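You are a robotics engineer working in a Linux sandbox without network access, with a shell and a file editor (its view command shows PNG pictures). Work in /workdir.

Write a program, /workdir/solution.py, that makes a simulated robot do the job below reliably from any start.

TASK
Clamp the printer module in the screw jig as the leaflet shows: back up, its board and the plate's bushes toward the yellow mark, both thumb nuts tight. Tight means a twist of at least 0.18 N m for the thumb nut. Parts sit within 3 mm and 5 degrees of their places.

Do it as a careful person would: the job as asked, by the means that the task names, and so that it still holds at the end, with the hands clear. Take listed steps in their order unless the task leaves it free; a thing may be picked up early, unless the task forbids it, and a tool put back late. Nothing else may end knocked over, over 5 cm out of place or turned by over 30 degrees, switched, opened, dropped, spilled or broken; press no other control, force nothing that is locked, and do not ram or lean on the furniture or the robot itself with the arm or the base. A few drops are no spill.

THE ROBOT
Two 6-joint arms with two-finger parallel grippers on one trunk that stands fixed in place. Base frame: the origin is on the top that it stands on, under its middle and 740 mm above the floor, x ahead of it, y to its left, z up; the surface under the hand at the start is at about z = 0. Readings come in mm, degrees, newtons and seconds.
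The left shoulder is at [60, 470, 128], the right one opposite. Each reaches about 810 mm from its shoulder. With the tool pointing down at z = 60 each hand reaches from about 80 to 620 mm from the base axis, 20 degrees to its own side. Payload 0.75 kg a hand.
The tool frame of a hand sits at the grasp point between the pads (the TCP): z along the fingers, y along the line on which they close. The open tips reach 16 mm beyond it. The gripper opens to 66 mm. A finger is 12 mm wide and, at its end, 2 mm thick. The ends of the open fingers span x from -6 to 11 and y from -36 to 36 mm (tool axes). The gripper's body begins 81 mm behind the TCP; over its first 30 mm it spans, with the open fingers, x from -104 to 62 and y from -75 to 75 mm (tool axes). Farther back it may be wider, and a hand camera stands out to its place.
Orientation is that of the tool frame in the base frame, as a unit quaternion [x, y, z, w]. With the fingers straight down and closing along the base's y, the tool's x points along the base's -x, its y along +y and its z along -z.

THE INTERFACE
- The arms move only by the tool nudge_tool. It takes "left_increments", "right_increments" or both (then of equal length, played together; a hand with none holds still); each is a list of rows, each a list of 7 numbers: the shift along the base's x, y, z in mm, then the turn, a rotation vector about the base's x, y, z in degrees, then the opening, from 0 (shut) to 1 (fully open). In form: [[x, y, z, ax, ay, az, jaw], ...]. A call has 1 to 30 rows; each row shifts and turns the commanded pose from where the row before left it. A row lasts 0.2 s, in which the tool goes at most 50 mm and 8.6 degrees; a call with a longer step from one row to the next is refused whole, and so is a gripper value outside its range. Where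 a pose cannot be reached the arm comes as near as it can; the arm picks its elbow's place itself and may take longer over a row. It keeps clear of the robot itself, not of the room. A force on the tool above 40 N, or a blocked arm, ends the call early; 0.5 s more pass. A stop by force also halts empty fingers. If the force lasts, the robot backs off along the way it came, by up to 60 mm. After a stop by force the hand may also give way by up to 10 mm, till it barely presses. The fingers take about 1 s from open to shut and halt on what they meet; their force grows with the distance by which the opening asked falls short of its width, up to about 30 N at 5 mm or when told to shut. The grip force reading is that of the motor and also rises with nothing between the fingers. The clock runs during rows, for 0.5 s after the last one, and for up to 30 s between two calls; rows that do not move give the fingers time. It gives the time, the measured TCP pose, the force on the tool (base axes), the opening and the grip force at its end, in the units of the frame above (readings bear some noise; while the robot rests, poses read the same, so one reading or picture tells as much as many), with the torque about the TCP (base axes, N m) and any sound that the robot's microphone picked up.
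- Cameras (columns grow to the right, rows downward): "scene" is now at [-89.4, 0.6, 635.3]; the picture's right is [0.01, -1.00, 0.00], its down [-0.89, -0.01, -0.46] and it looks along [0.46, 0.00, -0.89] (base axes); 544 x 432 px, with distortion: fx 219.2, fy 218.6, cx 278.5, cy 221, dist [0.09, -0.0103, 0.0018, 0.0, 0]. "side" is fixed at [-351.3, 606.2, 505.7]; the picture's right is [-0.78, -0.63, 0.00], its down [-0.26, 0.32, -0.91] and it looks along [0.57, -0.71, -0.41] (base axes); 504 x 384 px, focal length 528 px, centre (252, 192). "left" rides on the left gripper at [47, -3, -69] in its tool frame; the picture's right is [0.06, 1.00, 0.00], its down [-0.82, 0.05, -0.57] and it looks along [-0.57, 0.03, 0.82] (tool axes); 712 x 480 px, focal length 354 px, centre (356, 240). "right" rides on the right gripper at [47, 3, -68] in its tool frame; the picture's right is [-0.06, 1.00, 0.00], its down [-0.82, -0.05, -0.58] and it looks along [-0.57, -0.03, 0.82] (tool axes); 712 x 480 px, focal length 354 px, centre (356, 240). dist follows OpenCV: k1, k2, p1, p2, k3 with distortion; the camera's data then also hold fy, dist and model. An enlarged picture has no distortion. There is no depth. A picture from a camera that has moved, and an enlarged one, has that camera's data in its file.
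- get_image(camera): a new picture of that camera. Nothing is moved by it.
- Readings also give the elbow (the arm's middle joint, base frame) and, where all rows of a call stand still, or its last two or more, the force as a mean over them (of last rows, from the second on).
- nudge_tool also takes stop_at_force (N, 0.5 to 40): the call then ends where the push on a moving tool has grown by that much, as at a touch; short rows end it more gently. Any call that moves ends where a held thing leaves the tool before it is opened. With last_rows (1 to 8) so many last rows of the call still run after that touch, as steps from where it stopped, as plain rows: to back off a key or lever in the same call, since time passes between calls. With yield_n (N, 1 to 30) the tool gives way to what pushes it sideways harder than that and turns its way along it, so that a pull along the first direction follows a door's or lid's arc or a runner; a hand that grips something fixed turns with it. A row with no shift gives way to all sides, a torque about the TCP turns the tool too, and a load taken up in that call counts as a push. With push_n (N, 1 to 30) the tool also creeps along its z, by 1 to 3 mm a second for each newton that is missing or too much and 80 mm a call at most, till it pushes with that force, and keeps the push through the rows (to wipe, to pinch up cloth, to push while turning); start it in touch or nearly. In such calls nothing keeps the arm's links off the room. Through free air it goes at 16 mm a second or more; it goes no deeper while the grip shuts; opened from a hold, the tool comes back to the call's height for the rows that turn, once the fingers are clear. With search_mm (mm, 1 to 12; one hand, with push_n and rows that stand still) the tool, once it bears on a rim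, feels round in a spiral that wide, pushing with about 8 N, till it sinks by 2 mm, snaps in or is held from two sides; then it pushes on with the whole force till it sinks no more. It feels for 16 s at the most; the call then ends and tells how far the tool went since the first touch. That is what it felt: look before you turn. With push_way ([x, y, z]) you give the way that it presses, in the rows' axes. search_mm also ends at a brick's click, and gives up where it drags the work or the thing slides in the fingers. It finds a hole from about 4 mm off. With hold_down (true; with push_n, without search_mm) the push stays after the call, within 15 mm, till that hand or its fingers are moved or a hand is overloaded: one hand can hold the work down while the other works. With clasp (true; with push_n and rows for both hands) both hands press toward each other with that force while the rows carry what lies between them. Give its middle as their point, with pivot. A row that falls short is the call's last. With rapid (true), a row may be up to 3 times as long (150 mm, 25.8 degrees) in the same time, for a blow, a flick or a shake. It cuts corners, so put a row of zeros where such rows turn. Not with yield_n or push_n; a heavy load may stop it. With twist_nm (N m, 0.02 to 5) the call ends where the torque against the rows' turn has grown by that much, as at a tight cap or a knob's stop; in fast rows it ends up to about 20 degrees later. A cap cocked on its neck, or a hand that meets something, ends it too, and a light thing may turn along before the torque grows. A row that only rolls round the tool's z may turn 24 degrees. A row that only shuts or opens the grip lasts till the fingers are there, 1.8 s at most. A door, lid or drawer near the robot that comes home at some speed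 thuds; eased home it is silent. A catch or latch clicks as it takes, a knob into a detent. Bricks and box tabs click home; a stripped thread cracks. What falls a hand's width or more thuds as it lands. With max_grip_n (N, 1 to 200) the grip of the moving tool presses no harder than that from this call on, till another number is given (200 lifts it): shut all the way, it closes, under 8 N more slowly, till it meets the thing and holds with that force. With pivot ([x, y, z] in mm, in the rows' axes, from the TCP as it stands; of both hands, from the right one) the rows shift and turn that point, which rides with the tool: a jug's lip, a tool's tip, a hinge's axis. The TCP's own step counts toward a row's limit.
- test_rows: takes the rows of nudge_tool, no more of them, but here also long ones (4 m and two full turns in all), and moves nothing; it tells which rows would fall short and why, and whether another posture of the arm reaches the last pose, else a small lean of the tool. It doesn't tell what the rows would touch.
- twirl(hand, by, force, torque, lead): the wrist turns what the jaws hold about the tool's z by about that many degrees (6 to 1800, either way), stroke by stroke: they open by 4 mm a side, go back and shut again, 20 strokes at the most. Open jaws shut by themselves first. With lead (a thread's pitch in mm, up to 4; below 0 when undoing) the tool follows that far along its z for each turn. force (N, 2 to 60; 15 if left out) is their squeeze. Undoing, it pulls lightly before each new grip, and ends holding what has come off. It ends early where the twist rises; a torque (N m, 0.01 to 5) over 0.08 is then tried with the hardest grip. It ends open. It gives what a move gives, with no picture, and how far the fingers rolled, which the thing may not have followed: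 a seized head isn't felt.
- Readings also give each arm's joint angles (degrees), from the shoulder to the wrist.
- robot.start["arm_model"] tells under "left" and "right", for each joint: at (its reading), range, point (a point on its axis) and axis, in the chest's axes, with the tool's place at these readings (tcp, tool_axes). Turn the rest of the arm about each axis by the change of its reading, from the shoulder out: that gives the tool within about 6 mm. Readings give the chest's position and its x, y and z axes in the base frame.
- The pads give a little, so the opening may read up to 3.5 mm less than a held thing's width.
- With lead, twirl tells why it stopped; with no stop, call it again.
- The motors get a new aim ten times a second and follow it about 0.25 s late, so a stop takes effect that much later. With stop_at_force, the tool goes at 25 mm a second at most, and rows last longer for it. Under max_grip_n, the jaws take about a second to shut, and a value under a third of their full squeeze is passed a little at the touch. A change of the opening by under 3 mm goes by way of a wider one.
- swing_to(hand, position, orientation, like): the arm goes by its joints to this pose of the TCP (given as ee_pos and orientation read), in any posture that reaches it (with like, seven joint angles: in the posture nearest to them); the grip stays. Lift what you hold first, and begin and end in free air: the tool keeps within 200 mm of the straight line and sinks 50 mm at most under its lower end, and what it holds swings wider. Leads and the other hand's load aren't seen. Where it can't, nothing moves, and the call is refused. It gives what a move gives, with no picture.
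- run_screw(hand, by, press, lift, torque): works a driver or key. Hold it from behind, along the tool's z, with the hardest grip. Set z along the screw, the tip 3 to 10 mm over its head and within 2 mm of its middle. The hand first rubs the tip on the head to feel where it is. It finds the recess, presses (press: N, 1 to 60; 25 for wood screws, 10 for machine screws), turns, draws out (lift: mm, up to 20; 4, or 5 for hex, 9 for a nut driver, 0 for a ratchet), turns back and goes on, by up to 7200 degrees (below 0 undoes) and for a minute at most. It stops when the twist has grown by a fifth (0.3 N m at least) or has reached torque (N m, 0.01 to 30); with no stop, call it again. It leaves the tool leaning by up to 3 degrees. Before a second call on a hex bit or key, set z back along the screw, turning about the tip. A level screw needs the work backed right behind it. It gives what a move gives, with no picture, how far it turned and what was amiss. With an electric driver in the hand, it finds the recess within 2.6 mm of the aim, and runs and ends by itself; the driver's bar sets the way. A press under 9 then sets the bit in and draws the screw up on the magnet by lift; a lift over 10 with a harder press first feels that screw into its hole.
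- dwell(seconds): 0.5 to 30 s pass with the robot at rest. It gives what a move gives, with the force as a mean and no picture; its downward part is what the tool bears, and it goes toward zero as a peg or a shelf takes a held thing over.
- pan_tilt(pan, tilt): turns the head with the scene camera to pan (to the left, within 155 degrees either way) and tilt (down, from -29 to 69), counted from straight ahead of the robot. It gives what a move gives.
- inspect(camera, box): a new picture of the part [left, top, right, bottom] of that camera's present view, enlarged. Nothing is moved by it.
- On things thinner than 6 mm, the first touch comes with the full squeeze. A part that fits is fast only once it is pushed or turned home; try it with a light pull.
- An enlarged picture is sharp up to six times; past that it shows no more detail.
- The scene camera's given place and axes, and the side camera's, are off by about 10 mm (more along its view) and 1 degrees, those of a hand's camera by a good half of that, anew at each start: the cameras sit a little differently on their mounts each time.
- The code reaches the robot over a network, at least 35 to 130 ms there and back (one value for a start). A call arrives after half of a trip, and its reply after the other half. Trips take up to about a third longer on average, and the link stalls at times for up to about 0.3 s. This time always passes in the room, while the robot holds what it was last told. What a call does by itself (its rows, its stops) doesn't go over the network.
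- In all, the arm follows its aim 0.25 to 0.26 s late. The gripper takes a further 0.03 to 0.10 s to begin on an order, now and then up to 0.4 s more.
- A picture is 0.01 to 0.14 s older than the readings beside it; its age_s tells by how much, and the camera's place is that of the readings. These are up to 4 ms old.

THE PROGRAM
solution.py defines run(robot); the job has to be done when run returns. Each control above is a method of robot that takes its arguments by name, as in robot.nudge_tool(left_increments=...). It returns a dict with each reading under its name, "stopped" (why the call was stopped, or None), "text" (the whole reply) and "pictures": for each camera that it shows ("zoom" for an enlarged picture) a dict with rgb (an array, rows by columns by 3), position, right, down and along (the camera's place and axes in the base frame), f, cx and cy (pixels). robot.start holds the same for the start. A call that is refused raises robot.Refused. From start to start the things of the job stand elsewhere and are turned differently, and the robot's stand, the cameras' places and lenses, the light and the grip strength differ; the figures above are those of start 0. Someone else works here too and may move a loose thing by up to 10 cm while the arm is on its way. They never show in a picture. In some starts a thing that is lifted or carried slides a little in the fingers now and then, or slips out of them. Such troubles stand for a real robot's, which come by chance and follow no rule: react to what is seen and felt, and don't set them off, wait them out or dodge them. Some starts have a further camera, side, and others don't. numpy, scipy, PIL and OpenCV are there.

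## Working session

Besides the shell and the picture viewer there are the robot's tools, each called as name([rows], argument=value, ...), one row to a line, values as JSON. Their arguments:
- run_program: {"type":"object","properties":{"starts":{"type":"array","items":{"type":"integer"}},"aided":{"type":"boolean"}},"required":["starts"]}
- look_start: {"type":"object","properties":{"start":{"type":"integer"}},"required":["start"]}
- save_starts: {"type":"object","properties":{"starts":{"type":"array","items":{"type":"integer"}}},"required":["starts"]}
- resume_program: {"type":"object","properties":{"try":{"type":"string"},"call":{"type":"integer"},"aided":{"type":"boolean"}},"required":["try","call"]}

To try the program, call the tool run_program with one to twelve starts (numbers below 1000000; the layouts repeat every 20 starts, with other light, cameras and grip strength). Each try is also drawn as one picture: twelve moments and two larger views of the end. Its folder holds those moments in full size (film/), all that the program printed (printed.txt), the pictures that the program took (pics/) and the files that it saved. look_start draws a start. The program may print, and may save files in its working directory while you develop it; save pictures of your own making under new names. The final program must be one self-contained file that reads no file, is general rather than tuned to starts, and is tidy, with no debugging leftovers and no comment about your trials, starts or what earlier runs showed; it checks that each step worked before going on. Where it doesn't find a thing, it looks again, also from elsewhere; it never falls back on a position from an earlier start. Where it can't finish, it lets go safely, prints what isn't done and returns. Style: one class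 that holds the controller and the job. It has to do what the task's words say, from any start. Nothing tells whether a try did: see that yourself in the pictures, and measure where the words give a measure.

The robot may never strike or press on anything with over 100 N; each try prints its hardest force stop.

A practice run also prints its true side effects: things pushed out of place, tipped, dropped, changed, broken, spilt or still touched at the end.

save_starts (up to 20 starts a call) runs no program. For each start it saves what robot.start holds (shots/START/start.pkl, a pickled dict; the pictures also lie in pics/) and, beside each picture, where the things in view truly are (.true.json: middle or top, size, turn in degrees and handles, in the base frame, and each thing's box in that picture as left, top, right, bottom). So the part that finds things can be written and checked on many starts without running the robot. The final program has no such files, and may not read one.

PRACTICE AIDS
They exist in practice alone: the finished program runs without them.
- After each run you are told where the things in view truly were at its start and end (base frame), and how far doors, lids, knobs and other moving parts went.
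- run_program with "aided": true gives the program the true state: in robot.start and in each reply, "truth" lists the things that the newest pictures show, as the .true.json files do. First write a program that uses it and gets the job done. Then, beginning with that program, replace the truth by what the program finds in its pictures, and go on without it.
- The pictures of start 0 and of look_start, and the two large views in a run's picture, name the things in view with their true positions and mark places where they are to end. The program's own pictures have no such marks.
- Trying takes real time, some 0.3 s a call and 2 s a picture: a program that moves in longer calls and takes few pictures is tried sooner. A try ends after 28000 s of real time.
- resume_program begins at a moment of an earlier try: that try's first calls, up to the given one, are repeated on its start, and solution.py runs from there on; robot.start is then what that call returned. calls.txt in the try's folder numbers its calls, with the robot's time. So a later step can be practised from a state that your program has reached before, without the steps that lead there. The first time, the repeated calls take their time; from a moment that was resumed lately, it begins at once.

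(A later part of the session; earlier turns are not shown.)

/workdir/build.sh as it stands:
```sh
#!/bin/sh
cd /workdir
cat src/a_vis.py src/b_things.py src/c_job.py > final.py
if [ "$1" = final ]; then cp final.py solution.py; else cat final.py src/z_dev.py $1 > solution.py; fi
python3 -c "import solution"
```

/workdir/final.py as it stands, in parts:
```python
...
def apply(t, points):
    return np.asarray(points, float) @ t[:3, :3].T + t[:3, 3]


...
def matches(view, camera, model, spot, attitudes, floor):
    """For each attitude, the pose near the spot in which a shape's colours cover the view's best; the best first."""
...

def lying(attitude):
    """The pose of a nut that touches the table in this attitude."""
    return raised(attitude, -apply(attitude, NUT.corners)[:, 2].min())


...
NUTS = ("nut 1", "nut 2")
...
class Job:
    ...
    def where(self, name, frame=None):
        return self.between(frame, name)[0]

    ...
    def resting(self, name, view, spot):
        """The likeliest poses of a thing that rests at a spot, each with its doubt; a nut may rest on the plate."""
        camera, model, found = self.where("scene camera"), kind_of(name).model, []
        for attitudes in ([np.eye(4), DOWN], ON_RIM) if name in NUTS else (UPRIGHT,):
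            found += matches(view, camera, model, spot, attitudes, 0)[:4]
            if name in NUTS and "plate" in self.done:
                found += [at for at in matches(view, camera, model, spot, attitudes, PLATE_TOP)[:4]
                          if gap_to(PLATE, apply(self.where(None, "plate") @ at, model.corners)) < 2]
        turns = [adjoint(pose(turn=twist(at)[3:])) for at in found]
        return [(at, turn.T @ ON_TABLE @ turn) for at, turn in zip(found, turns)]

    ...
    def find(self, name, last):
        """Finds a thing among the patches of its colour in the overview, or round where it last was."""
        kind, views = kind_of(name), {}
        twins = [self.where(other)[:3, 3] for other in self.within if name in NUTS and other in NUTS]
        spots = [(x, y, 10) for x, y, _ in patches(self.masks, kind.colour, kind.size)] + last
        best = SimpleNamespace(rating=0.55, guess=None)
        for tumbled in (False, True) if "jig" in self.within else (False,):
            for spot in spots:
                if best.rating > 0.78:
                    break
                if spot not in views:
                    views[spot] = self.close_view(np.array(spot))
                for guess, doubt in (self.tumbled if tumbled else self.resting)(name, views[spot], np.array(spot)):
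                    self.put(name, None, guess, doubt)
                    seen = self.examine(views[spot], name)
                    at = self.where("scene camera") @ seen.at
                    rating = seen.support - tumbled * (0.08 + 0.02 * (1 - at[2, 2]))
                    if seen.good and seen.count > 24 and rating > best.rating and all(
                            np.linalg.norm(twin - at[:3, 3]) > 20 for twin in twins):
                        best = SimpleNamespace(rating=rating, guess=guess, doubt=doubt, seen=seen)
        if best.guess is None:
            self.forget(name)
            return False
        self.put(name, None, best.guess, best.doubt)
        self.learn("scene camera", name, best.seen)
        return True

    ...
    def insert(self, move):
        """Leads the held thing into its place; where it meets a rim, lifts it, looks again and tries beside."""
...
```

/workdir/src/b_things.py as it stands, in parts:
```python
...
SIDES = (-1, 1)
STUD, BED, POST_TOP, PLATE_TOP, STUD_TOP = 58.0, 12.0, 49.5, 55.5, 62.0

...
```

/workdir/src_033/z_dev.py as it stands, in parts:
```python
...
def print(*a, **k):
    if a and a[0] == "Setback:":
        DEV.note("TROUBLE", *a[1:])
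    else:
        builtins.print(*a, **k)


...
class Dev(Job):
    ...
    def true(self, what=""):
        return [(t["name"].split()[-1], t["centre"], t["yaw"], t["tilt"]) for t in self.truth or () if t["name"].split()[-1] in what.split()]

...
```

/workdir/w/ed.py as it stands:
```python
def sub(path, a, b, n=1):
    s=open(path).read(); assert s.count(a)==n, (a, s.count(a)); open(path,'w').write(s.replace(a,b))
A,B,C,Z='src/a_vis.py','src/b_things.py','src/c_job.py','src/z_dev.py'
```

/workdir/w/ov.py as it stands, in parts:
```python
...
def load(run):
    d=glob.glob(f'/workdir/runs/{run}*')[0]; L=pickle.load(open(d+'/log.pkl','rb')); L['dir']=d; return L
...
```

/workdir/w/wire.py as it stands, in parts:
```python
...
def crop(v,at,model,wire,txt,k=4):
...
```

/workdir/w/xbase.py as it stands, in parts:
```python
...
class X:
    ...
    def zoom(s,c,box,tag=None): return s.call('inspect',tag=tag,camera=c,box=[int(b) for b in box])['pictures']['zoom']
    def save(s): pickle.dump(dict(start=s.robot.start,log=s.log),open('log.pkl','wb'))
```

View /workdir/w/m.png

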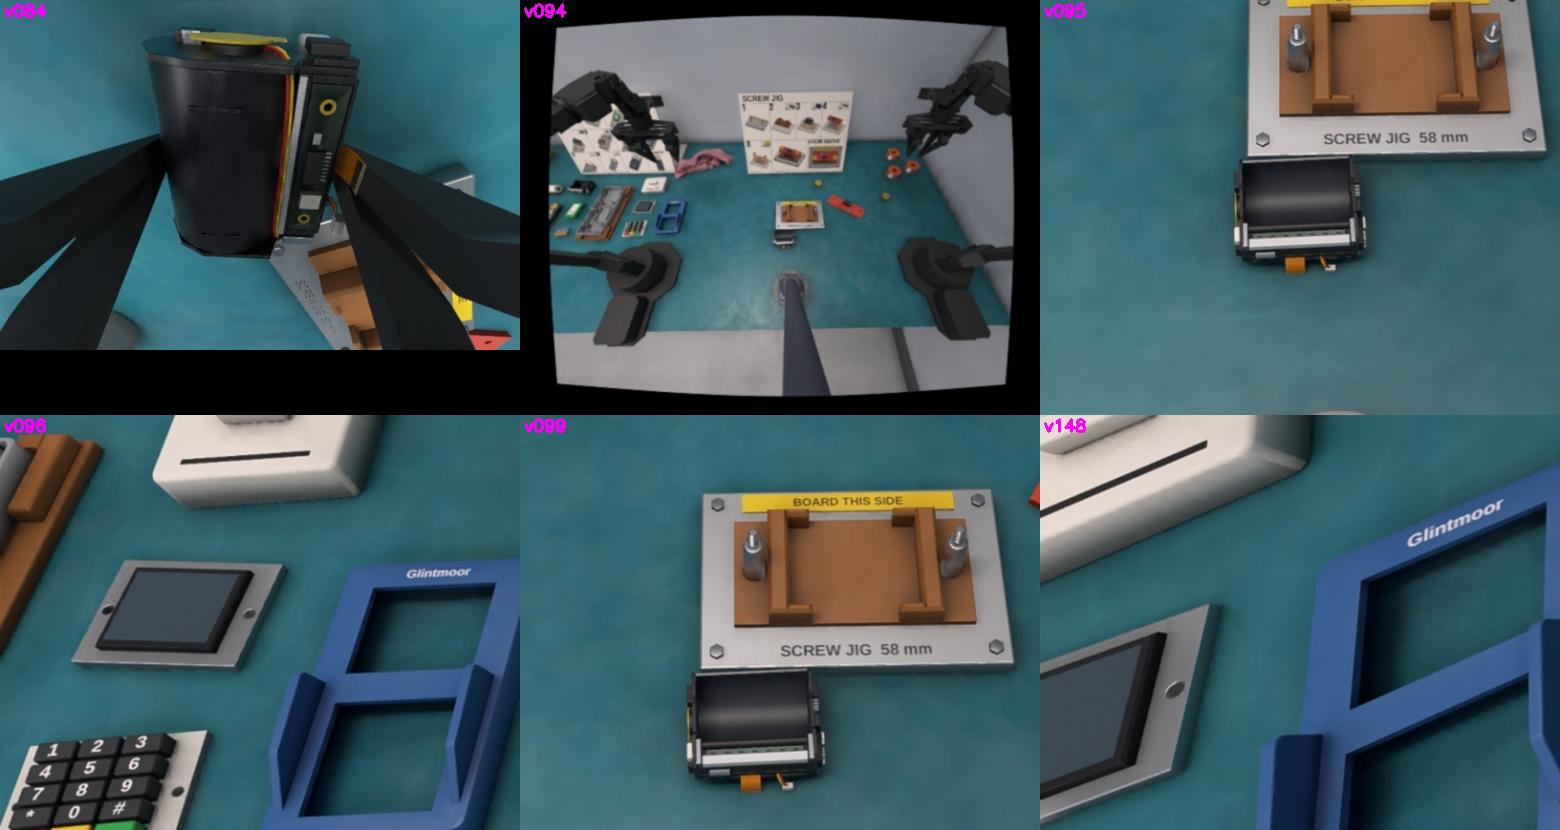

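```bash
cd /workdir && cat > w/slips.py <<'EOF'
import glob,re,collections,pickle,os,sys
import numpy as np
runs=[d for d in sorted(glob.glob('runs/0*')) if os.path.exists(d+'/notes.txt') and int(d[5:8]) in (12,13,14,15,16,17,18,22,26,27,32,33,34) or int(d[5:8])>34 and os.path.exists(d+'/notes.txt')]
print(len(runs)); c=collections.Counter()
for d in runs:
    L=open(d+'/notes.txt').read().split('\n'); name=None
    log=pickle.load(open(d+'/log.pkl','rb'))['log'] if os.path.exists(d+'/log.pkl') else []
    for i,l in enumerate(L):
        m=re.search(r'PLAN (nest|module|plate|nut)',l)
        if m: name=m[1]; c[name]+=1
        if 'left the tool' in l:
            n=int(l[1:].split('|')[0]); e=[e for e in log if e['n']==n]; hand='left' if 'left hand' in l else 'right'
            pos=e[0]['r'][hand+'_ee_pos'] if e else None
            nx=[x for x in L[i:i+400] if 'FIND '+name in x][:1]
            print(d[5:],name,l[:11],pos,(nx[0].split('FIND')[1][:48]+' '+nx[0].split('true')[-1][:90]) if nx else None)
print(c)
EOF
python3 w/slips.py | cut -c1-230
```

```text
108
016_start11 module [118|189] S [424.4, 169.5, 111.9]  module True [438.34 170.63   0.  ] tilt 0 4 [(0  [('module', [443.0, 179.0, 16.0], 108.0, 180)]
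016_start12 nut [292|457] S [382.6, -24.8, 63.7]  nut 1 True [388.09 -29.44  -0.  ] tilt 0 4 [(0.  [('nut', [156.0, 116.0, 8.0], -154.0, 0), ('nut', [386.0, -31.0, 8.0], -122.0, 0)]
016_start14 module [135|213] S [314.7, -167.9, 113.1]  module True [ 306.27 -162.2    27.87] tilt 35 6  [('module', [309.0, -173.0, 36.0], 38.0, 145)]
016_start14 module [171|292] S [282.8, -124.1, 94.1]  module True [ 274.54 -183.45    9.61] tilt 16 6  [('module', [275.0, -187.0, 25.0], 83.0, 164)]
016_start18 module [159|232] S [316.8, 2.7, 87.7]  module True [322.22  16.44  10.1 ] tilt 6 66 [(  [('module', [317.0, 11.0, 33.0], 90.0, 180)]
017_start20 plate [126|176] S [330.6, -202.3, 50.5]  plate True [ 330.36 -201.22    0.  ] tilt 0 4 [  [('plate', [328.0, -199.0, 11.0], -38.0, 0)]
017_start20 plate [150|210] S [327.5, -205.8, 49.7]  plate True [ 328.56 -204.12    0.  ] tilt 0 4 [  [('plate', [328.0, -202.0, 11.0], -38.0, 0)]
017_start21 nut [339|517] S [406.6, -89.5, 114.4]  nut 2 True [409.96 -76.97  -0.  ] tilt 0 4 [(0.  [('nut', [315.0, -32.0, 63.0], -64.0, 0), ('nut', [404.0, -77.0, 8.0], -36.0, 0)]
017_start24 plate [283|417] S [190.4, -243.9, 53.2]  plate True [ 195.42 -250.86   -0.  ] tilt 0 4 [  [('plate', [189.0, -243.0, 11.0], 66.0, 0)]
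017_start32 plate [136|199] S [360.4, -195.0, 112.3]  plate True [ 372.1  -211.81    0.  ] tilt 0 4 [  [('plate', [366.0, -210.0, 11.0], 14.0, 0)]
018_start29 plate [155|225] S [291.2, -338.9, 74.6]  plate True [ 299.72 -347.55    0.  ] tilt 0 4 [  [('plate', [291.0, -341.0, 11.0], 83.0, 0)]
018_start29 plate [181|255] S [303.5, -338.0, 54.4]  plate True [ 307.57 -350.11   -0.  ] tilt 0 4 [  [('plate', [299.0, -343.0, 11.0], 82.0, 0)]
018_start46 nest [37|49] STO [132.9, 199.5, 113.3]  nest True [132.3  165.66   0.  ] tilt 0 4 [(0.9  [('nest', [123.0, 167.0, 11.0], 86.0, 0)]
018_start46 nest [85|112] ST [154.8, 294.3, 76.4]  nest True [146.43 260.02   0.01] tilt 0 4 [(0.9  [('nest', [138.0, 261.0, 11.0], 87.0, 0)]
018_start46 plate [205|285] S [187.7, -147.7, 50.8]  plate True [ 192.77 -152.15    0.01] tilt 0 4 [  [('plate', [183.0, -159.0, 11.0], 161.0, 0)]
018_start46 nut [273|386] S [185.3, 129.0, 45.0]  nut 1 True [ 401.47 -172.33   -0.  ] tilt 0 4 [  [('nut', [185.0, 127.0, 8.0], 40.0, 0), ('nut', [395.0, -172.0, 8.0], -177.0, 0)]
022_start103 nest [54|76] STO [239.9, 246.3, 71.4]  nest True [196.21 250.94  -0.01] tilt 0 4 [(0.9  [('nest', [195.0, 239.0, 11.0], 26.0, 0)]
022_start103 nest [80|112] ST [247.5, 242.3, 51.2]  nest True [197.6  250.    -0.01] tilt 0 4 [(0.9  [('nest', [196.0, 239.0, 11.0], 25.0, 0)]
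022_start117 nest [38|58] STO [267.1, 145.0, 105.1]  nest True [242.85 153.36  -0.  ] tilt 0 4 [(0.9  [('nest', [247.0, 163.0, 11.0], 17.0, 0)]
022_start117 plate [153|226] S [282.7, -120.6, 107.0]  plate True [ 304.12 -183.14   10.29] tilt 7 26   [('plate', [319.0, -178.0, 20.0], -109.0, 7)]
022_start138 nut [319|506] S [129.9, -1.8, 110.6]  nut 2 True [129.77  -2.18  -0.  ] tilt 0 4 [(0.  [('nut', [315.0, 68.0, 63.0], -82.0, 0), ('nut', [129.0, -3.0, 8.0], -15.0, 0)]
022_start157 nut [296|489] S [146.5, -127.9, 111.7]  nut 1 True [105.8  -83.07  -0.  ] tilt 0 4 [(0.  [('nut', [107.0, -84.0, 8.0], -78.0, 180), ('nut', [315.0, 18.0, 63.0], 92.0, 0)]
022_start157 nut [330|541] S [113.7, -83.3, 63.8]  nut 1 True [ 99.94 -65.91  -0.  ] tilt 0 4 [(0.  [('nut', [101.0, -67.0, 8.0], -87.0, 180), ('nut', [315.0, 18.0, 63.0], 92.0, 0)]
026_start160 plate [146|201] S [331.4, -202.2, 111.7]  plate True [ 324.49 -205.84    0.  ] tilt 0 4 [  [('plate', [321.0, -203.0, 11.0], -39.0, 0)]
026_start29 nest [37|48] STO [460.2, 85.4, 49.0]  nest True [443.07  28.75   0.01] tilt 0 4 [(0.9  [('nest', [446.0, 37.0, 11.0], -79.0, 0)]
027_start167 plate [129|173] S [155.3, -85.6, 114.7]  plate True [132.73 -85.58   0.01] tilt 0 4 [(0.  [('plate', [157.0, -89.0, 11.0], -121.0, 0)]
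027_start173 plate [113|162] S [267.5, -192.2, 55.0]  plate True [ 258.58 -182.4     0.01] tilt 0 4 [  [('plate', [262.0, -186.0, 11.0], -112.0, 0)]
027_start174 plate [142|202] S [252.3, -290.2, 52.0]  plate True [ 252.17 -297.15    0.02] tilt 0 4 [  [('plate', [253.0, -288.0, 11.0], 11.0, 0)]
027_start174 nut [309|468] S [396.6, -294.9, 46.9]  nut 1 True [ 396.27 -296.73   -0.  ] tilt 0 6 [  [('nut', [395.0, -294.0, 8.0], -50.0, 0), ('nut', [315.0, -148.0, 63.0], -95.0, 0)]
032_start305 nut [261|416] S [443.5, 46.3, 58.9]  nut 1 True [448.55  44.74  -0.  ] tilt 0 6 [(0.  [('nut', [444.0, 45.0, 8.0], -77.0, 0), ('nut', [315.0, -48.0, 63.0], -3.0, 0)]
032_start319 nest [60|91] STO [208.9, 51.0, 108.6]  nest True [171.66 120.43  17.47] tilt 27 20 [(1  [('nest', [183.0, 119.0, 25.0], 105.0, 27)]
032_start326 nut [170|243] S [398.1, -171.3, 61.1]  nut 1 True [187.96 130.07  -0.  ] tilt 0 6 [(0.  [('nut', [187.0, 127.0, 8.0], 52.0, 0), ('nut', [395.0, -173.0, 8.0], -172.0, 0)]
032_start330 nut [268|415] S [409.7, -231.5, 43.8]  nut 1 True [ 411.69 -224.36   -0.  ] tilt 0 6 [  [('nut', [315.0, 68.0, 63.0], 19.0, 0), ('nut', [403.0, -226.0, 8.0], -47.0, 0)]
032_start363 nest [35|47] STO [177.8, 170.1, 70.0]  nest True [127.73 158.6    0.01] tilt 0 4 [(0.9  [('nest', [129.0, 161.0, 11.0], 30.0, 0)]
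032_start363 plate [148|205] S [367.9, -295.2, 73.3]  plate True [ 360.88 -298.48    0.02] tilt 0 4 [  [('plate', [368.0, -296.0, 11.0], -91.0, 0)]
033_start1002 nut [161|221] S [297.2, -22.5, 100.5]  nut 1 True [ 323.8  -141.43   -0.01] tilt 0 6 [  [('nut', [268.0, -24.0, 63.0], -138.0, 0), ('nut', [321.0, -146.0, 8.0], -91.0, 0)]
033_start1004 nut [306|479] S [351.9, -232.9, 112.4]  nut 1 True [ 317.37 -203.74   16.1 ] tilt 180 6  [('nut', [315.0, -148.0, 63.0], 144.0, 0), ('nut', [318.0, -203.0, 8.0], -102.0, 180)]
033_start1007 nest [36|44] STO [240.1, 226.4, 75.2]  nest True [211.92 197.77   0.  ] tilt 0 4 [(0.9  [('nest', [213.0, 191.0, 11.0], 65.0, 0)]
033_start1011 nest [35|46] STO [267.3, 184.1, 52.0]  nest True [242.99 218.39  -0.01] tilt 0 4 [(0.9  [('nest', [243.0, 220.0, 11.0], 143.0, 0)]
033_start1011 plate [201|299] S [372.6, -60.7, 107.3]  plate True [379.41 -67.63   9.42] tilt 15 36 [(  [('plate', [392.0, -63.0, 19.0], -83.0, 16)]
034_start1012 nut [324|563] S [102.5, -79.2, 44.5]  nut 1 True [  97.62 -101.74   13.93] tilt 90 6   [('nut', [109.0, -99.0, 14.0], 136.0, 90), ('nut', [265.0, -98.0, 63.0], -44.0, 0)]
034_start1016 module [88|118] ST [234.8, -13.7, 95.1]  module False [0. 0. 0.] tilt 0 76 [(0.43, 95),   [('module', [166.0, 19.0, 16.0], 92.0, 0)]
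Counter({'nut': 315, 'nest': 166, 'module': 152, 'plate': 129})
```

```bash
cd /workdir && ls runs/034_start1016/pics | sed -n 60,100p | tr '\n' ' '; python3 - <<'EOF'
import json,glob
from PIL import Image
fs=sorted(glob.glob('/workdir/runs/034_start1016/pics/*zoom.png'))
print(len(fs),[f[-12:] for f in fs[:14]])
im=Image.open(fs[7]); print(im.size)
W,H=im.size
a=im.crop((int(W*.32),int(H*.33),int(W*.68),int(H*.70))).resize((1100,int(1100*H*.37/(W*.36))),Image.LANCZOS); a.save('/workdir/w/m.png')
EOF
python3 -c "
import json,glob
f=sorted(glob.glob('/workdir/shots/0/pics/*scene.true.json'))[0]; print([t for t in (json.load(open(f)) if isinstance(json.load(open(f)),list) else json.load(open(f)).get('things')) if 'printer module' in t['name']])"
```

```text
101_left.png 114_scene.json 114_scene.png 115_zoom.json 115_zoom.png 116_zoom.json 116_zoom.png 117_zoom.json 117_zoom.png 118_zoom.json 118_zoom.png 119_zoom.json 119_zoom.png 120_zoom.json 120_zoom.png 122_zoom.json 122_zoom.png 123_zoom.json 123_zoom.png 124_zoom.json 124_zoom.png 126_scene.json 126_scene.png 127_zoom.json 127_zoom.png 128_zoom.json 128_zoom.png 129_zoom.json 129_zoom.png 130_zoom.json 130_zoom.png 131_zoom.json 131_zoom.png 134_scene.json 134_scene.png 135_zoom.json 135_zoom.png 136_zoom.json 136_zoom.png 137_zoom.json 137_zoom.png 232 ['008_zoom.png', '009_zoom.png', '010_zoom.png', '011_zoom.png', '013_zoom.png', '014_zoom.png', '015_zoom.png', '115_zoom.png', '116_zoom.png', '117_zoom.png', '118_zoom.png', '119_zoom.png', '120_zoom.png', '122_zoom.png']
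(544, 435)
[{'name': 'bare printer module', 'centre': [300.0, 241.0, 16.0], 'size': [71.0, 62.0, 32.0], 'yaw': 87.0, 'tilt': 180, 'foot_top_z': [0.0, 32.0], 'box': [197, 193, 223, 214]}]
```

View /workdir/w/m.png

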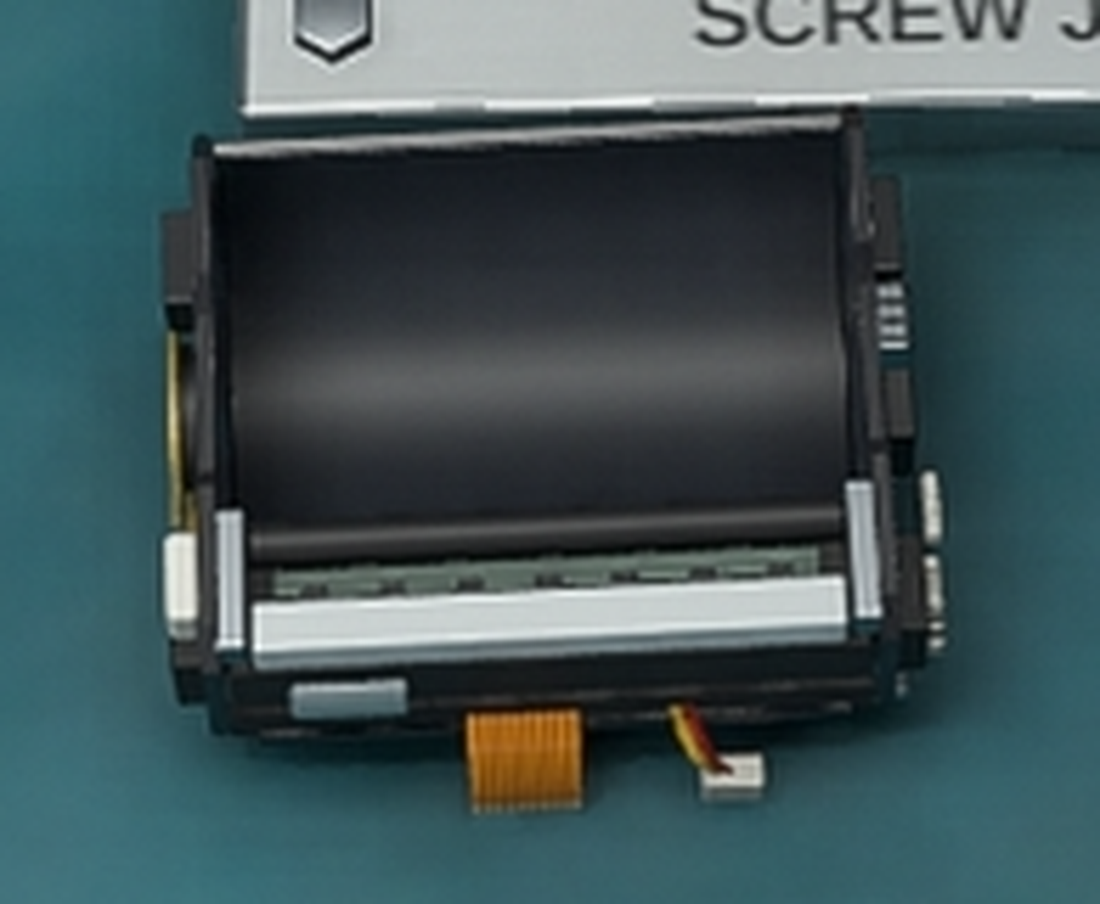

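```bash
cd /workdir && cat > /tmp/e.py <<'EOF'
import sys,re; sys.path.insert(0,'w')
from ed import *
sub(C,'''            if name in NUTS and "plate" in self.done:
                found += [at for at in matches(view, camera, model, spot, attitudes, PLATE_TOP)[:4]
''','''            for floor in (PLATE_TOP, HANDLE_TOP) if name in NUTS and "plate" in self.done else ():
                found += [at for at in matches(view, camera, model, spot, attitudes, floor)[:4]
''')
sub(B,'''STUD, BED, POST_TOP, PLATE_TOP, STUD_TOP = 58.0, 12.0, 49.5, 55.5, 62.0''','''STUD = 58.0
BED, POST_TOP, PLATE_TOP, STUD_TOP, HANDLE_TOP = 12.0, 49.5, 55.5, 62.0, 71.5''')
EOF
python3 /tmp/e.py && ./build.sh && grep -E "FIND nut" runs/034_start1019/notes.txt | sed -n 5,8p | cut -c1-150; for r in 1012 1013 1017 1018 1022 1024 1025 1027; do echo $r; awk '/dropping/{p=1} p' runs/034_start$r/notes.txt | grep -E "TROUBLE|PLAN|FIND|blocked" | cut -c1-200; done
```

```text
[294|441] FIND nut 1 False [0. 0. 0.] tilt 0 100 [(1.0, 290), (0.9, 290), (0.89, 290)] 65.9s true [('nut', [215.0, -148.0, 63.0], 28.0, 0), ('nut', [2
[301|458] FIND nut 1 True [ 209.13 -149.69   75.77] tilt 148 100 [(1.0, 297), (1.0, 297), (1.0, 297)] 80.0s true [('nut', [215.0, -148.0, 63.0], 28.0,
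[319|524] FIND nut 1 False [0. 0. 0.] tilt 0 100 [(0.83, 315), (0.8, 315), (0.79, 315)] 39.2s true [('nut', [215.0, -148.0, 63.0], 28.0, 0), ('nut', [
[326|539] FIND nut 1 True [ 212.79 -153.08   75.09] tilt 175 100 [(1.0, 322), (1.0, 322), (1.0, 322)] 39.8s true [('nut', [215.0, -148.0, 63.0], 28.0,
1012
[261|406] TROUBLE dropping at 15.27 28.44
[263|409] TROUBLE dropped
[270|418] FIND nut 1 True [377.07 -19.55  13.93] tilt 90 6 [(1.0, 270), (1.0, 270), (0.75, 270)] 5.8s true [('nut', [375.0, -24.0, 14.0], -75.0, 90), ('nut', [265.0, -98.0, 63.0], -44.0, 0)]
[272|422] PLAN nut 1 [377.07 -19.55  13.93] right cost 8.96 grasp [-11.    0.   14.1] [-0.  0. -1.] to None [ 84.   -93.    13.93] 125.1s
[308|512] FIND nut 1 True [ 86.34 -95.46  13.93] tilt 90 6 [(0.93, 308), (0.86, 308), (0.55, 308)] 6.5s true [('nut', [98.0, -93.0, 14.0], 135.0, 90), ('nut', [265.0, -98.0, 63.0], -44.0, 0)]
[310|515] PLAN nut 1 [ 86.34 -95.46  13.93] right cost 1.3 grasp [-6.74  0.   20.04] [-0.6  0.  -0.8] to None [84.   93.    0.88] 119.7s
[323|562] TROUBLE the nut 1 is not in the hand as it should be
[324|563] TROUBLE the right arm was stopped
[333|576] FIND nut 1 True [  97.62 -101.74   13.93] tilt 90 6 [(0.89, 333), (0.86, 333), (0.49, 333)] 5.2s true [('nut', [109.0, -99.0, 14.0], 136.0, 90), ('nut', [265.0, -98.0, 63.0], -44.0, 0)]
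[335|579] PLAN nut 1 [  97.62 -101.74   13.93] left cost 1.51 grasp [-10.27  -0.    15.9 ] [0.69 0.   0.72] to None [  54.   -117.      0.88] 97.9s
[371|670] FIND nut 1 True [  52.5  -119.25   -0.  ] tilt 0 6 [(0.96, 371), (0.81, 371), (0.48, 371)] 3.5s true [('nut', [59.0, -122.0, 8.0], -24.0, 0), ('nut', [265.0, -98.0, 63.0], -44.0, 0)]
[371|670] PLAN nut 1 [  52.5  -119.25   -0.  ] right cost 1.05 grasp [ 0.  0. 20.] [-0.5  -0.87 -0.  ] to jig [-58.    0.   55.5] 1.9s
1013
[157|214] TROUBLE dropping at 53.48 -2.71
[159|217] TROUBLE dropped
[167|227] FIND nut 1 True [356.38  62.64  -0.  ] tilt 0 6 [(0.95, 167), (0.72, 167), (0.54, 167)] 3.4s true [('nut', [354.0, 57.0, 8.0], 143.0, 0), ('nut', [109.0, 7.0, 8.0], -41.0, 180)]
[169|227] FIND nut 2 True [111.75  11.4   16.1 ] tilt 180 12 [(0.98, 169), (0.93, 168), (0.81, 168)] 6.9s true [('nut', [354.0, 57.0, 8.0], 143.0, 0), ('nut', [109.0, 7.0, 8.0], -41.0, 180)]
[169|227] PLAN nut 1 [356.41  62.65  -0.  ] left cost 1.26 grasp [ 0.  0. 20.] [-0.5   0.87 -0.  ] to jig [-58.    0.   55.5] 1.4s
[268|404] PLAN nut 2 [112.18  10.33  16.1 ] right cost 2.96 grasp [-3.01 -5.21 -2.93] [-0.4  -0.69  0.6 ] to None [  51.   -117.     15.95] 127.3s
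[305|493] FIND nut 2 True [  51.59 -119.06   13.93] tilt 90 6 [(1.0, 305), (1.0, 305), (0.42, 305)] 4.8s true [('nut', [215.0, 68.0, 63.0], -151.0, 0), ('nut', [53.0, -116.0, 14.0], 134.0, 90)]
[307|496] PLAN nut 2 [  51.59 -119.06   13.93] right cost 2.63 grasp [-10.27  -0.    15.9 ] [0.69 0.   0.72] to None [ 186.   -114.      0.88] 115.5s
[342|588] FIND nut 2 True [ 184.57 -112.45   -0.  ] tilt 0 6 [(0.95, 342), (0.79, 342), (0.5, 342)] 3.2s true [('nut', [215.0, 68.0, 63.0], -151.0, 0), ('nut', [180.0, -116.0, 8.0], -59.0, 0)]
[342|588] PLAN nut 2 [ 184.57 -112.45   -0.  ] right cost 0.98 grasp [ 0.  0. 20.] [-0. -1. -0.] to jig [58.   0.  55.5] 1.8s
1017
[189|261] TROUBLE dropping at -14.93 -15.75
[191|264] TROUBLE dropped
[198|272] FIND nut 1 True [169.03  32.52  -0.  ] tilt 0 6 [(0.89, 198), (0.69, 198), (0.42, 198)] 3.9s true [('nut', [125.0, -123.0, 14.0], 114.0, 90), ('nut', [163.0, 33.0, 8.0], 12.0, 0)]
[200|272] FIND nut 2 True [ 137.27 -120.19   13.93] tilt 90 12 [(0.97, 200), (0.94, 200), (0.92, 199)] 7.0s true [('nut', [125.0, -123.0, 14.0], 114.0, 90), ('nut', [163.0, 33.0, 8.0], 12.0, 0)]
[200|272] PLAN nut 1 [169.04  32.53  -0.  ] right cost 1.17 grasp [ 0.  0. 20.] [ 0.5  -0.87 -0.  ] to jig [58.   0.  55.5] 1.2s
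[293|443] PLAN nut 2 [ 137.58 -120.09   13.93] right cost 0.18 grasp [-5.55  0.   20.79] [-0.69  0.   -0.72] to None [84.   93.    0.88] 147.3s
[331|531] FIND nut 2 True [87.42 93.63 -0.  ] tilt 0 6 [(0.89, 331), (0.72, 331), (0.41, 331)] 4.2s true [('nut', [81.0, 93.0, 8.0], -39.0, 0), ('nut', [315.0, -98.0, 63.0], -87.0, 0)]
[331|531] PLAN nut 2 [87.42 93.63 -0.  ] left cost 0.91 grasp [ 0.  0. 20.] [ 0.  1. -0.] to jig [-58.    0.   55.5] 2.8s
1018
[192|262] TROUBLE dropping at 41.58 4.0
[194|266] TROUBLE dropped
[202|276] FIND nut 1 True [397.2   88.63  -0.  ] tilt 0 12 [(0.93, 202), (0.7, 202), (0.57, 202)] 5.0s true [('nut', [318.0, -30.0, 63.0], -109.0, 0), ('nut', [397.0, 87.0, 8.0], 99.0, 0)]
[207|276] FIND nut 2 True [318.23 -28.91  55.5 ] tilt 0 160 [(0.97, 207), (0.96, 207), (0.96, 203)] 35.7s true [('nut', [318.0, -30.0, 63.0], -109.0, 0), ('nut', [397.0, 87.0, 8.0], 99.0, 0)]
[207|276] PLAN nut 2 [318.23 -28.91  55.5 ] right cost 1.76 grasp [ 0.  0. 20.] [-0. -1. -0.] to jig [58.   0.  55.5] 2.1s
[295|459] PLAN nut 1 [397.57  88.95  -0.  ] left cost 1.07 grasp [ 0.  0. 20.] [-1.  0. -0.] to jig [-58.    0.   55.5] 3.0s
1022
[366|559] TROUBLE dropping at -9.33 25.54
[368|562] TROUBLE dropped
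[376|572] FIND nut 1 True [285.76  22.98  55.5 ] tilt 0 12 [(0.88, 376), (0.88, 376), (0.85, 376)] 8.4s true [('nut', [290.0, 20.0, 63.0], 121.0, 0), ('nut', [265.0, -48.0, 63.0], -7.0, 0)]
[376|572] PLAN nut 1 [285.76  22.98  55.5 ] left cost 1.84 grasp [ 0.  0. 20.] [ 0.87  0.5  -0.  ] to jig [-58.    0.   55.5] 3.6s
1024
[287|435] TROUBLE dropping at 68.12 19.31
[289|439] TROUBLE dropped
[296|446] FIND nut 1 True [ 226.78 -330.7    13.93] tilt 90 6 [(1.0, 296), (1.0, 296), (0.75, 296)] 5.5s true [('nut', [315.0, -148.0, 63.0], 146.0, 0), ('nut', [233.0, -336.0, 14.0], -124.0, 90)]
[298|449] PLAN nut 1 [ 226.78 -330.7    13.93] right cost 0.17 grasp [-5.55  0.   20.79] [-0.69  0.   -0.72] to None [84.   93.    0.88] 157.9s
[334|534] FIND nut 1 True [84.51 94.73 -0.  ] tilt 0 6 [(0.94, 334), (0.8, 334), (0.47, 334)] 4.6s true [('nut', [315.0, -148.0, 63.0], 146.0, 0), ('nut', [84.0, 95.0, 8.0], 32.0, 0)]
[334|534] PLAN nut 1 [84.51 94.73 -0.  ] right cost 1.81 grasp [ 0.  0. 20.] [ 0.5  -0.87 -0.  ] to jig [-58.    0.   55.5] 2.0s
1025
[165|227] TROUBLE dropping at -66.69 30.44
[167|231] TROUBLE dropped
[174|240] FIND nut 1 True [445.93  46.9   -0.01] tilt 0 6 [(0.98, 174), (0.72, 174), (0.71, 174)] 3.2s true [('nut', [444.0, 44.0, 8.0], -86.0, 0), ('nut', [511.0, 118.0, 9.0], 150.0, 8)]
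[177|240] FIND nut 2 True [512.82 120.9   -0.  ] tilt 0 18 [(0.94, 175), (0.93, 175), (0.92, 177)] 8.9s true [('nut', [444.0, 44.0, 8.0], -86.0, 0), ('nut', [511.0, 118.0, 9.0], 150.0, 8)]
[177|240] PLAN nut 1 [446.06  46.95  -0.01] left cost 2.5 grasp [ 0.  0. 20.] [-0.87  0.5  -0.  ] to jig [-58.    0.   55.5] 1.1s
[276|414] PLAN nut 2 [513.37 120.38  -0.  ] left cost 3.13 grasp [-7.43  0.   20.57] [ 0.97 -0.    0.26] to None [126.   0.   0.] 19.5s
[290|441] TROUBLE the nut 2 is not in the hand as it should be
[312|473] FIND nut 2 True [513.36 119.5   -0.  ] tilt 0 24 [(1.0, 310), (0.98, 312), (0.84, 310)] 16.8s true [('nut', [315.0, 68.0, 63.0], -26.0, 0), ('nut', [511.0, 117.0, 9.0], 148.0, 7)]
[314|478] PLAN nut 2 [513.36 119.5   -0.  ] left cost 3.46 grasp [-4.51  0.   21.72] [-0.88  0.   -0.47] to None [150. -45.   0.] 29.7s
[349|537] FIND nut 2 True [150.56 -43.3   -0.  ] tilt 0 6 [(0.93, 349), (0.79, 349), (0.5, 349)] 5.4s true [('nut', [315.0, 68.0, 63.0], -26.0, 0), ('nut', [148.0, -46.0, 8.0], 14.0, 0)]
[349|537] PLAN nut 2 [150.56 -43.3   -0.  ] right cost 1.02 grasp [ 0.  0. 20.] [-0. -1. -0.] to jig [58.   0.  55.5] 4.3s
1027
[174|243] TROUBLE dropping at 3.55 -9.04
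[176|246] TROUBLE dropped
[183|255] FIND nut 1 True [163.57  12.69  16.1 ] tilt 180 6 [(0.95, 183), (0.73, 183), (0.59, 183)] 4.8s true [('nut', [458.0, -15.0, 8.0], 27.0, 0), ('nut', [161.0, 10.0, 8.0], -54.0, 180)]
[185|255] FIND nut 2 True [462.67 -13.75  -0.  ] tilt 0 12 [(0.98, 185), (0.97, 184), (0.79, 184)] 8.9s true [('nut', [458.0, -15.0, 8.0], 27.0, 0), ('nut', [161.0, 10.0, 8.0], -54.0, 180)]
[187|260] PLAN nut 1 [163.59  12.7   16.1 ] left cost 1.52 grasp [-8.09  8.09  1.17] [ 0.56 -0.56 -0.6 ] to None [  57.   -114.     15.98] 84.3s
[224|349] FIND nut 1 True [462.67 -13.69  -0.  ] tilt 0 6 [(0.97, 224), (0.77, 224), (0.66, 224)] 3.3s true [('nut', [458.0, -15.0, 8.0], 27.0, 0), ('nut', [50.0, -122.0, 14.0], 135.0, 90)]
[226|349] FIND nut 2 True [  58.1  -112.57   13.93] tilt 90 12 [(1.0, 226), (1.0, 226), (0.97, 225)] 7.8s true [('nut', [458.0, -15.0, 8.0], 27.0, 0), ('nut', [50.0, -122.0, 14.0], 135.0, 90)]
[228|355] PLAN nut 1 [462.71 -13.63  -0.  ] right cost 1.51 grasp [-0.43 -0.74 22.33] [-0.48 -0.84 -0.26] to None [177.   0.   0.] 14.1s
[263|414] FIND nut 1 True [174.21  -3.84  -0.  ] tilt 0 6 [(0.92, 263), (0.71, 263), (0.49, 263)] 3.5s true [('nut', [172.0, -6.0, 8.0], 25.0, 0), ('nut', [50.0, -122.0, 14.0], 135.0, 90)]
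[265|414] FIND nut 2 True [  57.06 -113.01   13.93] tilt 90 12 [(1.0, 265), (1.0, 265), (0.91, 264)] 7.7s true [('nut', [172.0, -6.0, 8.0], 25.0, 0), ('nut', [50.0, -122.0, 14.0], 135.0, 90)]
[265|414] PLAN nut 1 [174.22  -3.85  -0.  ] left cost 1.3 grasp [ 0.  0. 20.] [-0.5   0.87 -0.  ] to jig [-58.    0.   55.5] 3.9s
[368|605] PLAN nut 2 [  57.   -112.92   13.93] right cost 0.18 grasp [-5.55  0.   20.79] [-0.69  0.   -0.72] to None [84.   93.    0.88] 115.2s
[407|698] FIND nut 2 True [82.36 94.68 -0.  ] tilt 0 6 [(0.95, 407), (0.83, 407), (0.53, 407)] 5.9s true [('nut', [315.0, 68.0, 63.0], -19.0, 0), ('nut', [80.0, 92.0, 8.0], 60.0, 0)]
[409|702] PLAN nut 2 [82.36 94.68 -0.  ] left cost 0.1 grasp [ 0.  0. 20.] [ 0.  1. -0.] to None [126.   0.   0.] 18.2s
[443|756] FIND nut 2 True [127.22   1.4   -0.  ] tilt 0 6 [(0.95, 443), (0.75, 443), (0.5, 443)] 5.7s true [('nut', [315.0, 68.0, 63.0], -19.0, 0), ('nut', [126.0, -1.0, 8.0], 60.0, 0)]
[443|756] PLAN nut 2 [127.22   1.4   -0.  ] right cost 1.19 grasp [ 0.  0. 20.] [-0. -1. -0.] to jig [58.   0.  55.5] 2.6s
```

```bash
cd /workdir && cat > /tmp/e.py <<'EOF'
import sys,re; sys.path.insert(0,'w')
from ed import *
sub(C,'''        twins = [self.where(other)[:3, 3] for other in self.within if name in NUTS and other in NUTS]
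''','''        twins = [self.where(other, "scene camera") for other in self.within if name in NUTS and other in NUTS]
''')
sub(C,'''                    at = self.where("scene camera") @ seen.at
                    rating = seen.support - tumbled * (0.08 + 0.02 * (1 - at[2, 2]))
                    if seen.good and seen.count > 24 and rating > best.rating and all(
                            np.linalg.norm(twin - at[:3, 3]) > 20 for twin in twins):
''','''                    rating = seen.support - tumbled * (0.08 + 0.02 * (1 - guess[2, 2]))
                    if seen.good and seen.count > 24 and rating > best.rating and not any(
                            in_line(twin, seen.at) for twin in twins):
''')
sub(B,'''def lying(attitude):''','''def in_line(first, second):
    """Whether nuts at these poses in a camera's frame would show as one."""
    a, b = apply(first, (0, 0, 10)), apply(second, (0, 0, 10))
    return np.linalg.norm(np.cross(a, b)) < 14 * np.linalg.norm(a)


def lying(attitude):''')
EOF
python3 /tmp/e.py && ./build.sh final && awk 'length>120' final.py; python3 w/sv.py '032*' 2>&1 | cut -c1-220; cmp final.py solution.py
```

```text
032_start127 [1.   1.11 1.16] room [655, 492] leaflet [531.  12.] | jig  0.99 | nest  0.99 | module  0.96 | plate  0.99 | nut 1  0.97 | nut 2  0.98 miss 0
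032_start139 [1.05 1.03 1.  ] room [670, 580] leaflet [414. -72.] | jig  1.00 | nest  0.95 | module  0.97 | plate  1.00 | nut 1  0.93 | nut 2  0.97 miss 0
032_start140 [1.   1.03 1.05] room [680, 492] leaflet [420.  -6.] | jig  0.99 | nest  1.00 | module  0.93 | plate  1.00 | nut 1  0.97 | nut 2  0.90 miss 0
032_start168 [1.33 1.13 1.  ] room [680, 535] leaflet [543. -33.] | jig  1.00 | nest  0.93 | module  0.98 | plate  1.00 | nut 1  0.97 | nut 2  0.95 miss 0
032_start305 [1.   1.03 1.14] room [680, 492] leaflet [534.  36.] | jig  0.97 | nest  0.98 | module  0.95 | plate  1.00 | nut 1  1.00 | nut 2  0.97 miss 0
032_start319 [1.03 1.   1.01] room [680, 560] leaflet [387. -51.] | jig  0.99 | nest  0.94 | module  0.97 | plate  1.00 | nut 1  0.93 | nut 2  0.97 miss 0
032_start326 [1.31 1.13 1.  ] room [680, 530] leaflet [486. -51.] | jig  1.00 | nest  0.94 | module  0.97 | plate  0.98 | nut 1  0.93 | nut 2  0.97 miss 0
032_start330 [1.24 1.04 1.  ] room [660, 492] leaflet [537.  -3.] | jig  1.00 | nest  0.97 | module  0.95 | plate  0.99 | nut 1  0.97 | nut 2  0.94 miss 0
032_start344 [1.16 1.08 1.  ] room [680, 575] leaflet [ 528. -129.] | jig  0.98 | nest  0.97 | module  0.99 | plate  1.00 | nut 1  0.97 | nut 2  0.97 miss 0
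032_start351 [1.02 1.   1.03] room [600, 492] leaflet [528. -78.] | jig  1.00 | nest  0.96 | module  0.95 | plate  1.00 | nut 1  0.95 | nut 2  0.94 miss 0
032_start358 [1.04 1.03 1.  ] room [680, 492] leaflet [525.   6.] | jig  0.97 | nest  0.95 | module  0.98 | plate  1.00 | nut 1  0.95 | nut 2  0.95 miss 0
032_start363 [1.   1.02 1.02] room [680, 510] leaflet [462.  27.] | jig  1.00 | nest  0.99 | module  0.97 | plate  1.00 | nut 1  0.99 | nut 2  1.00 miss 0
```

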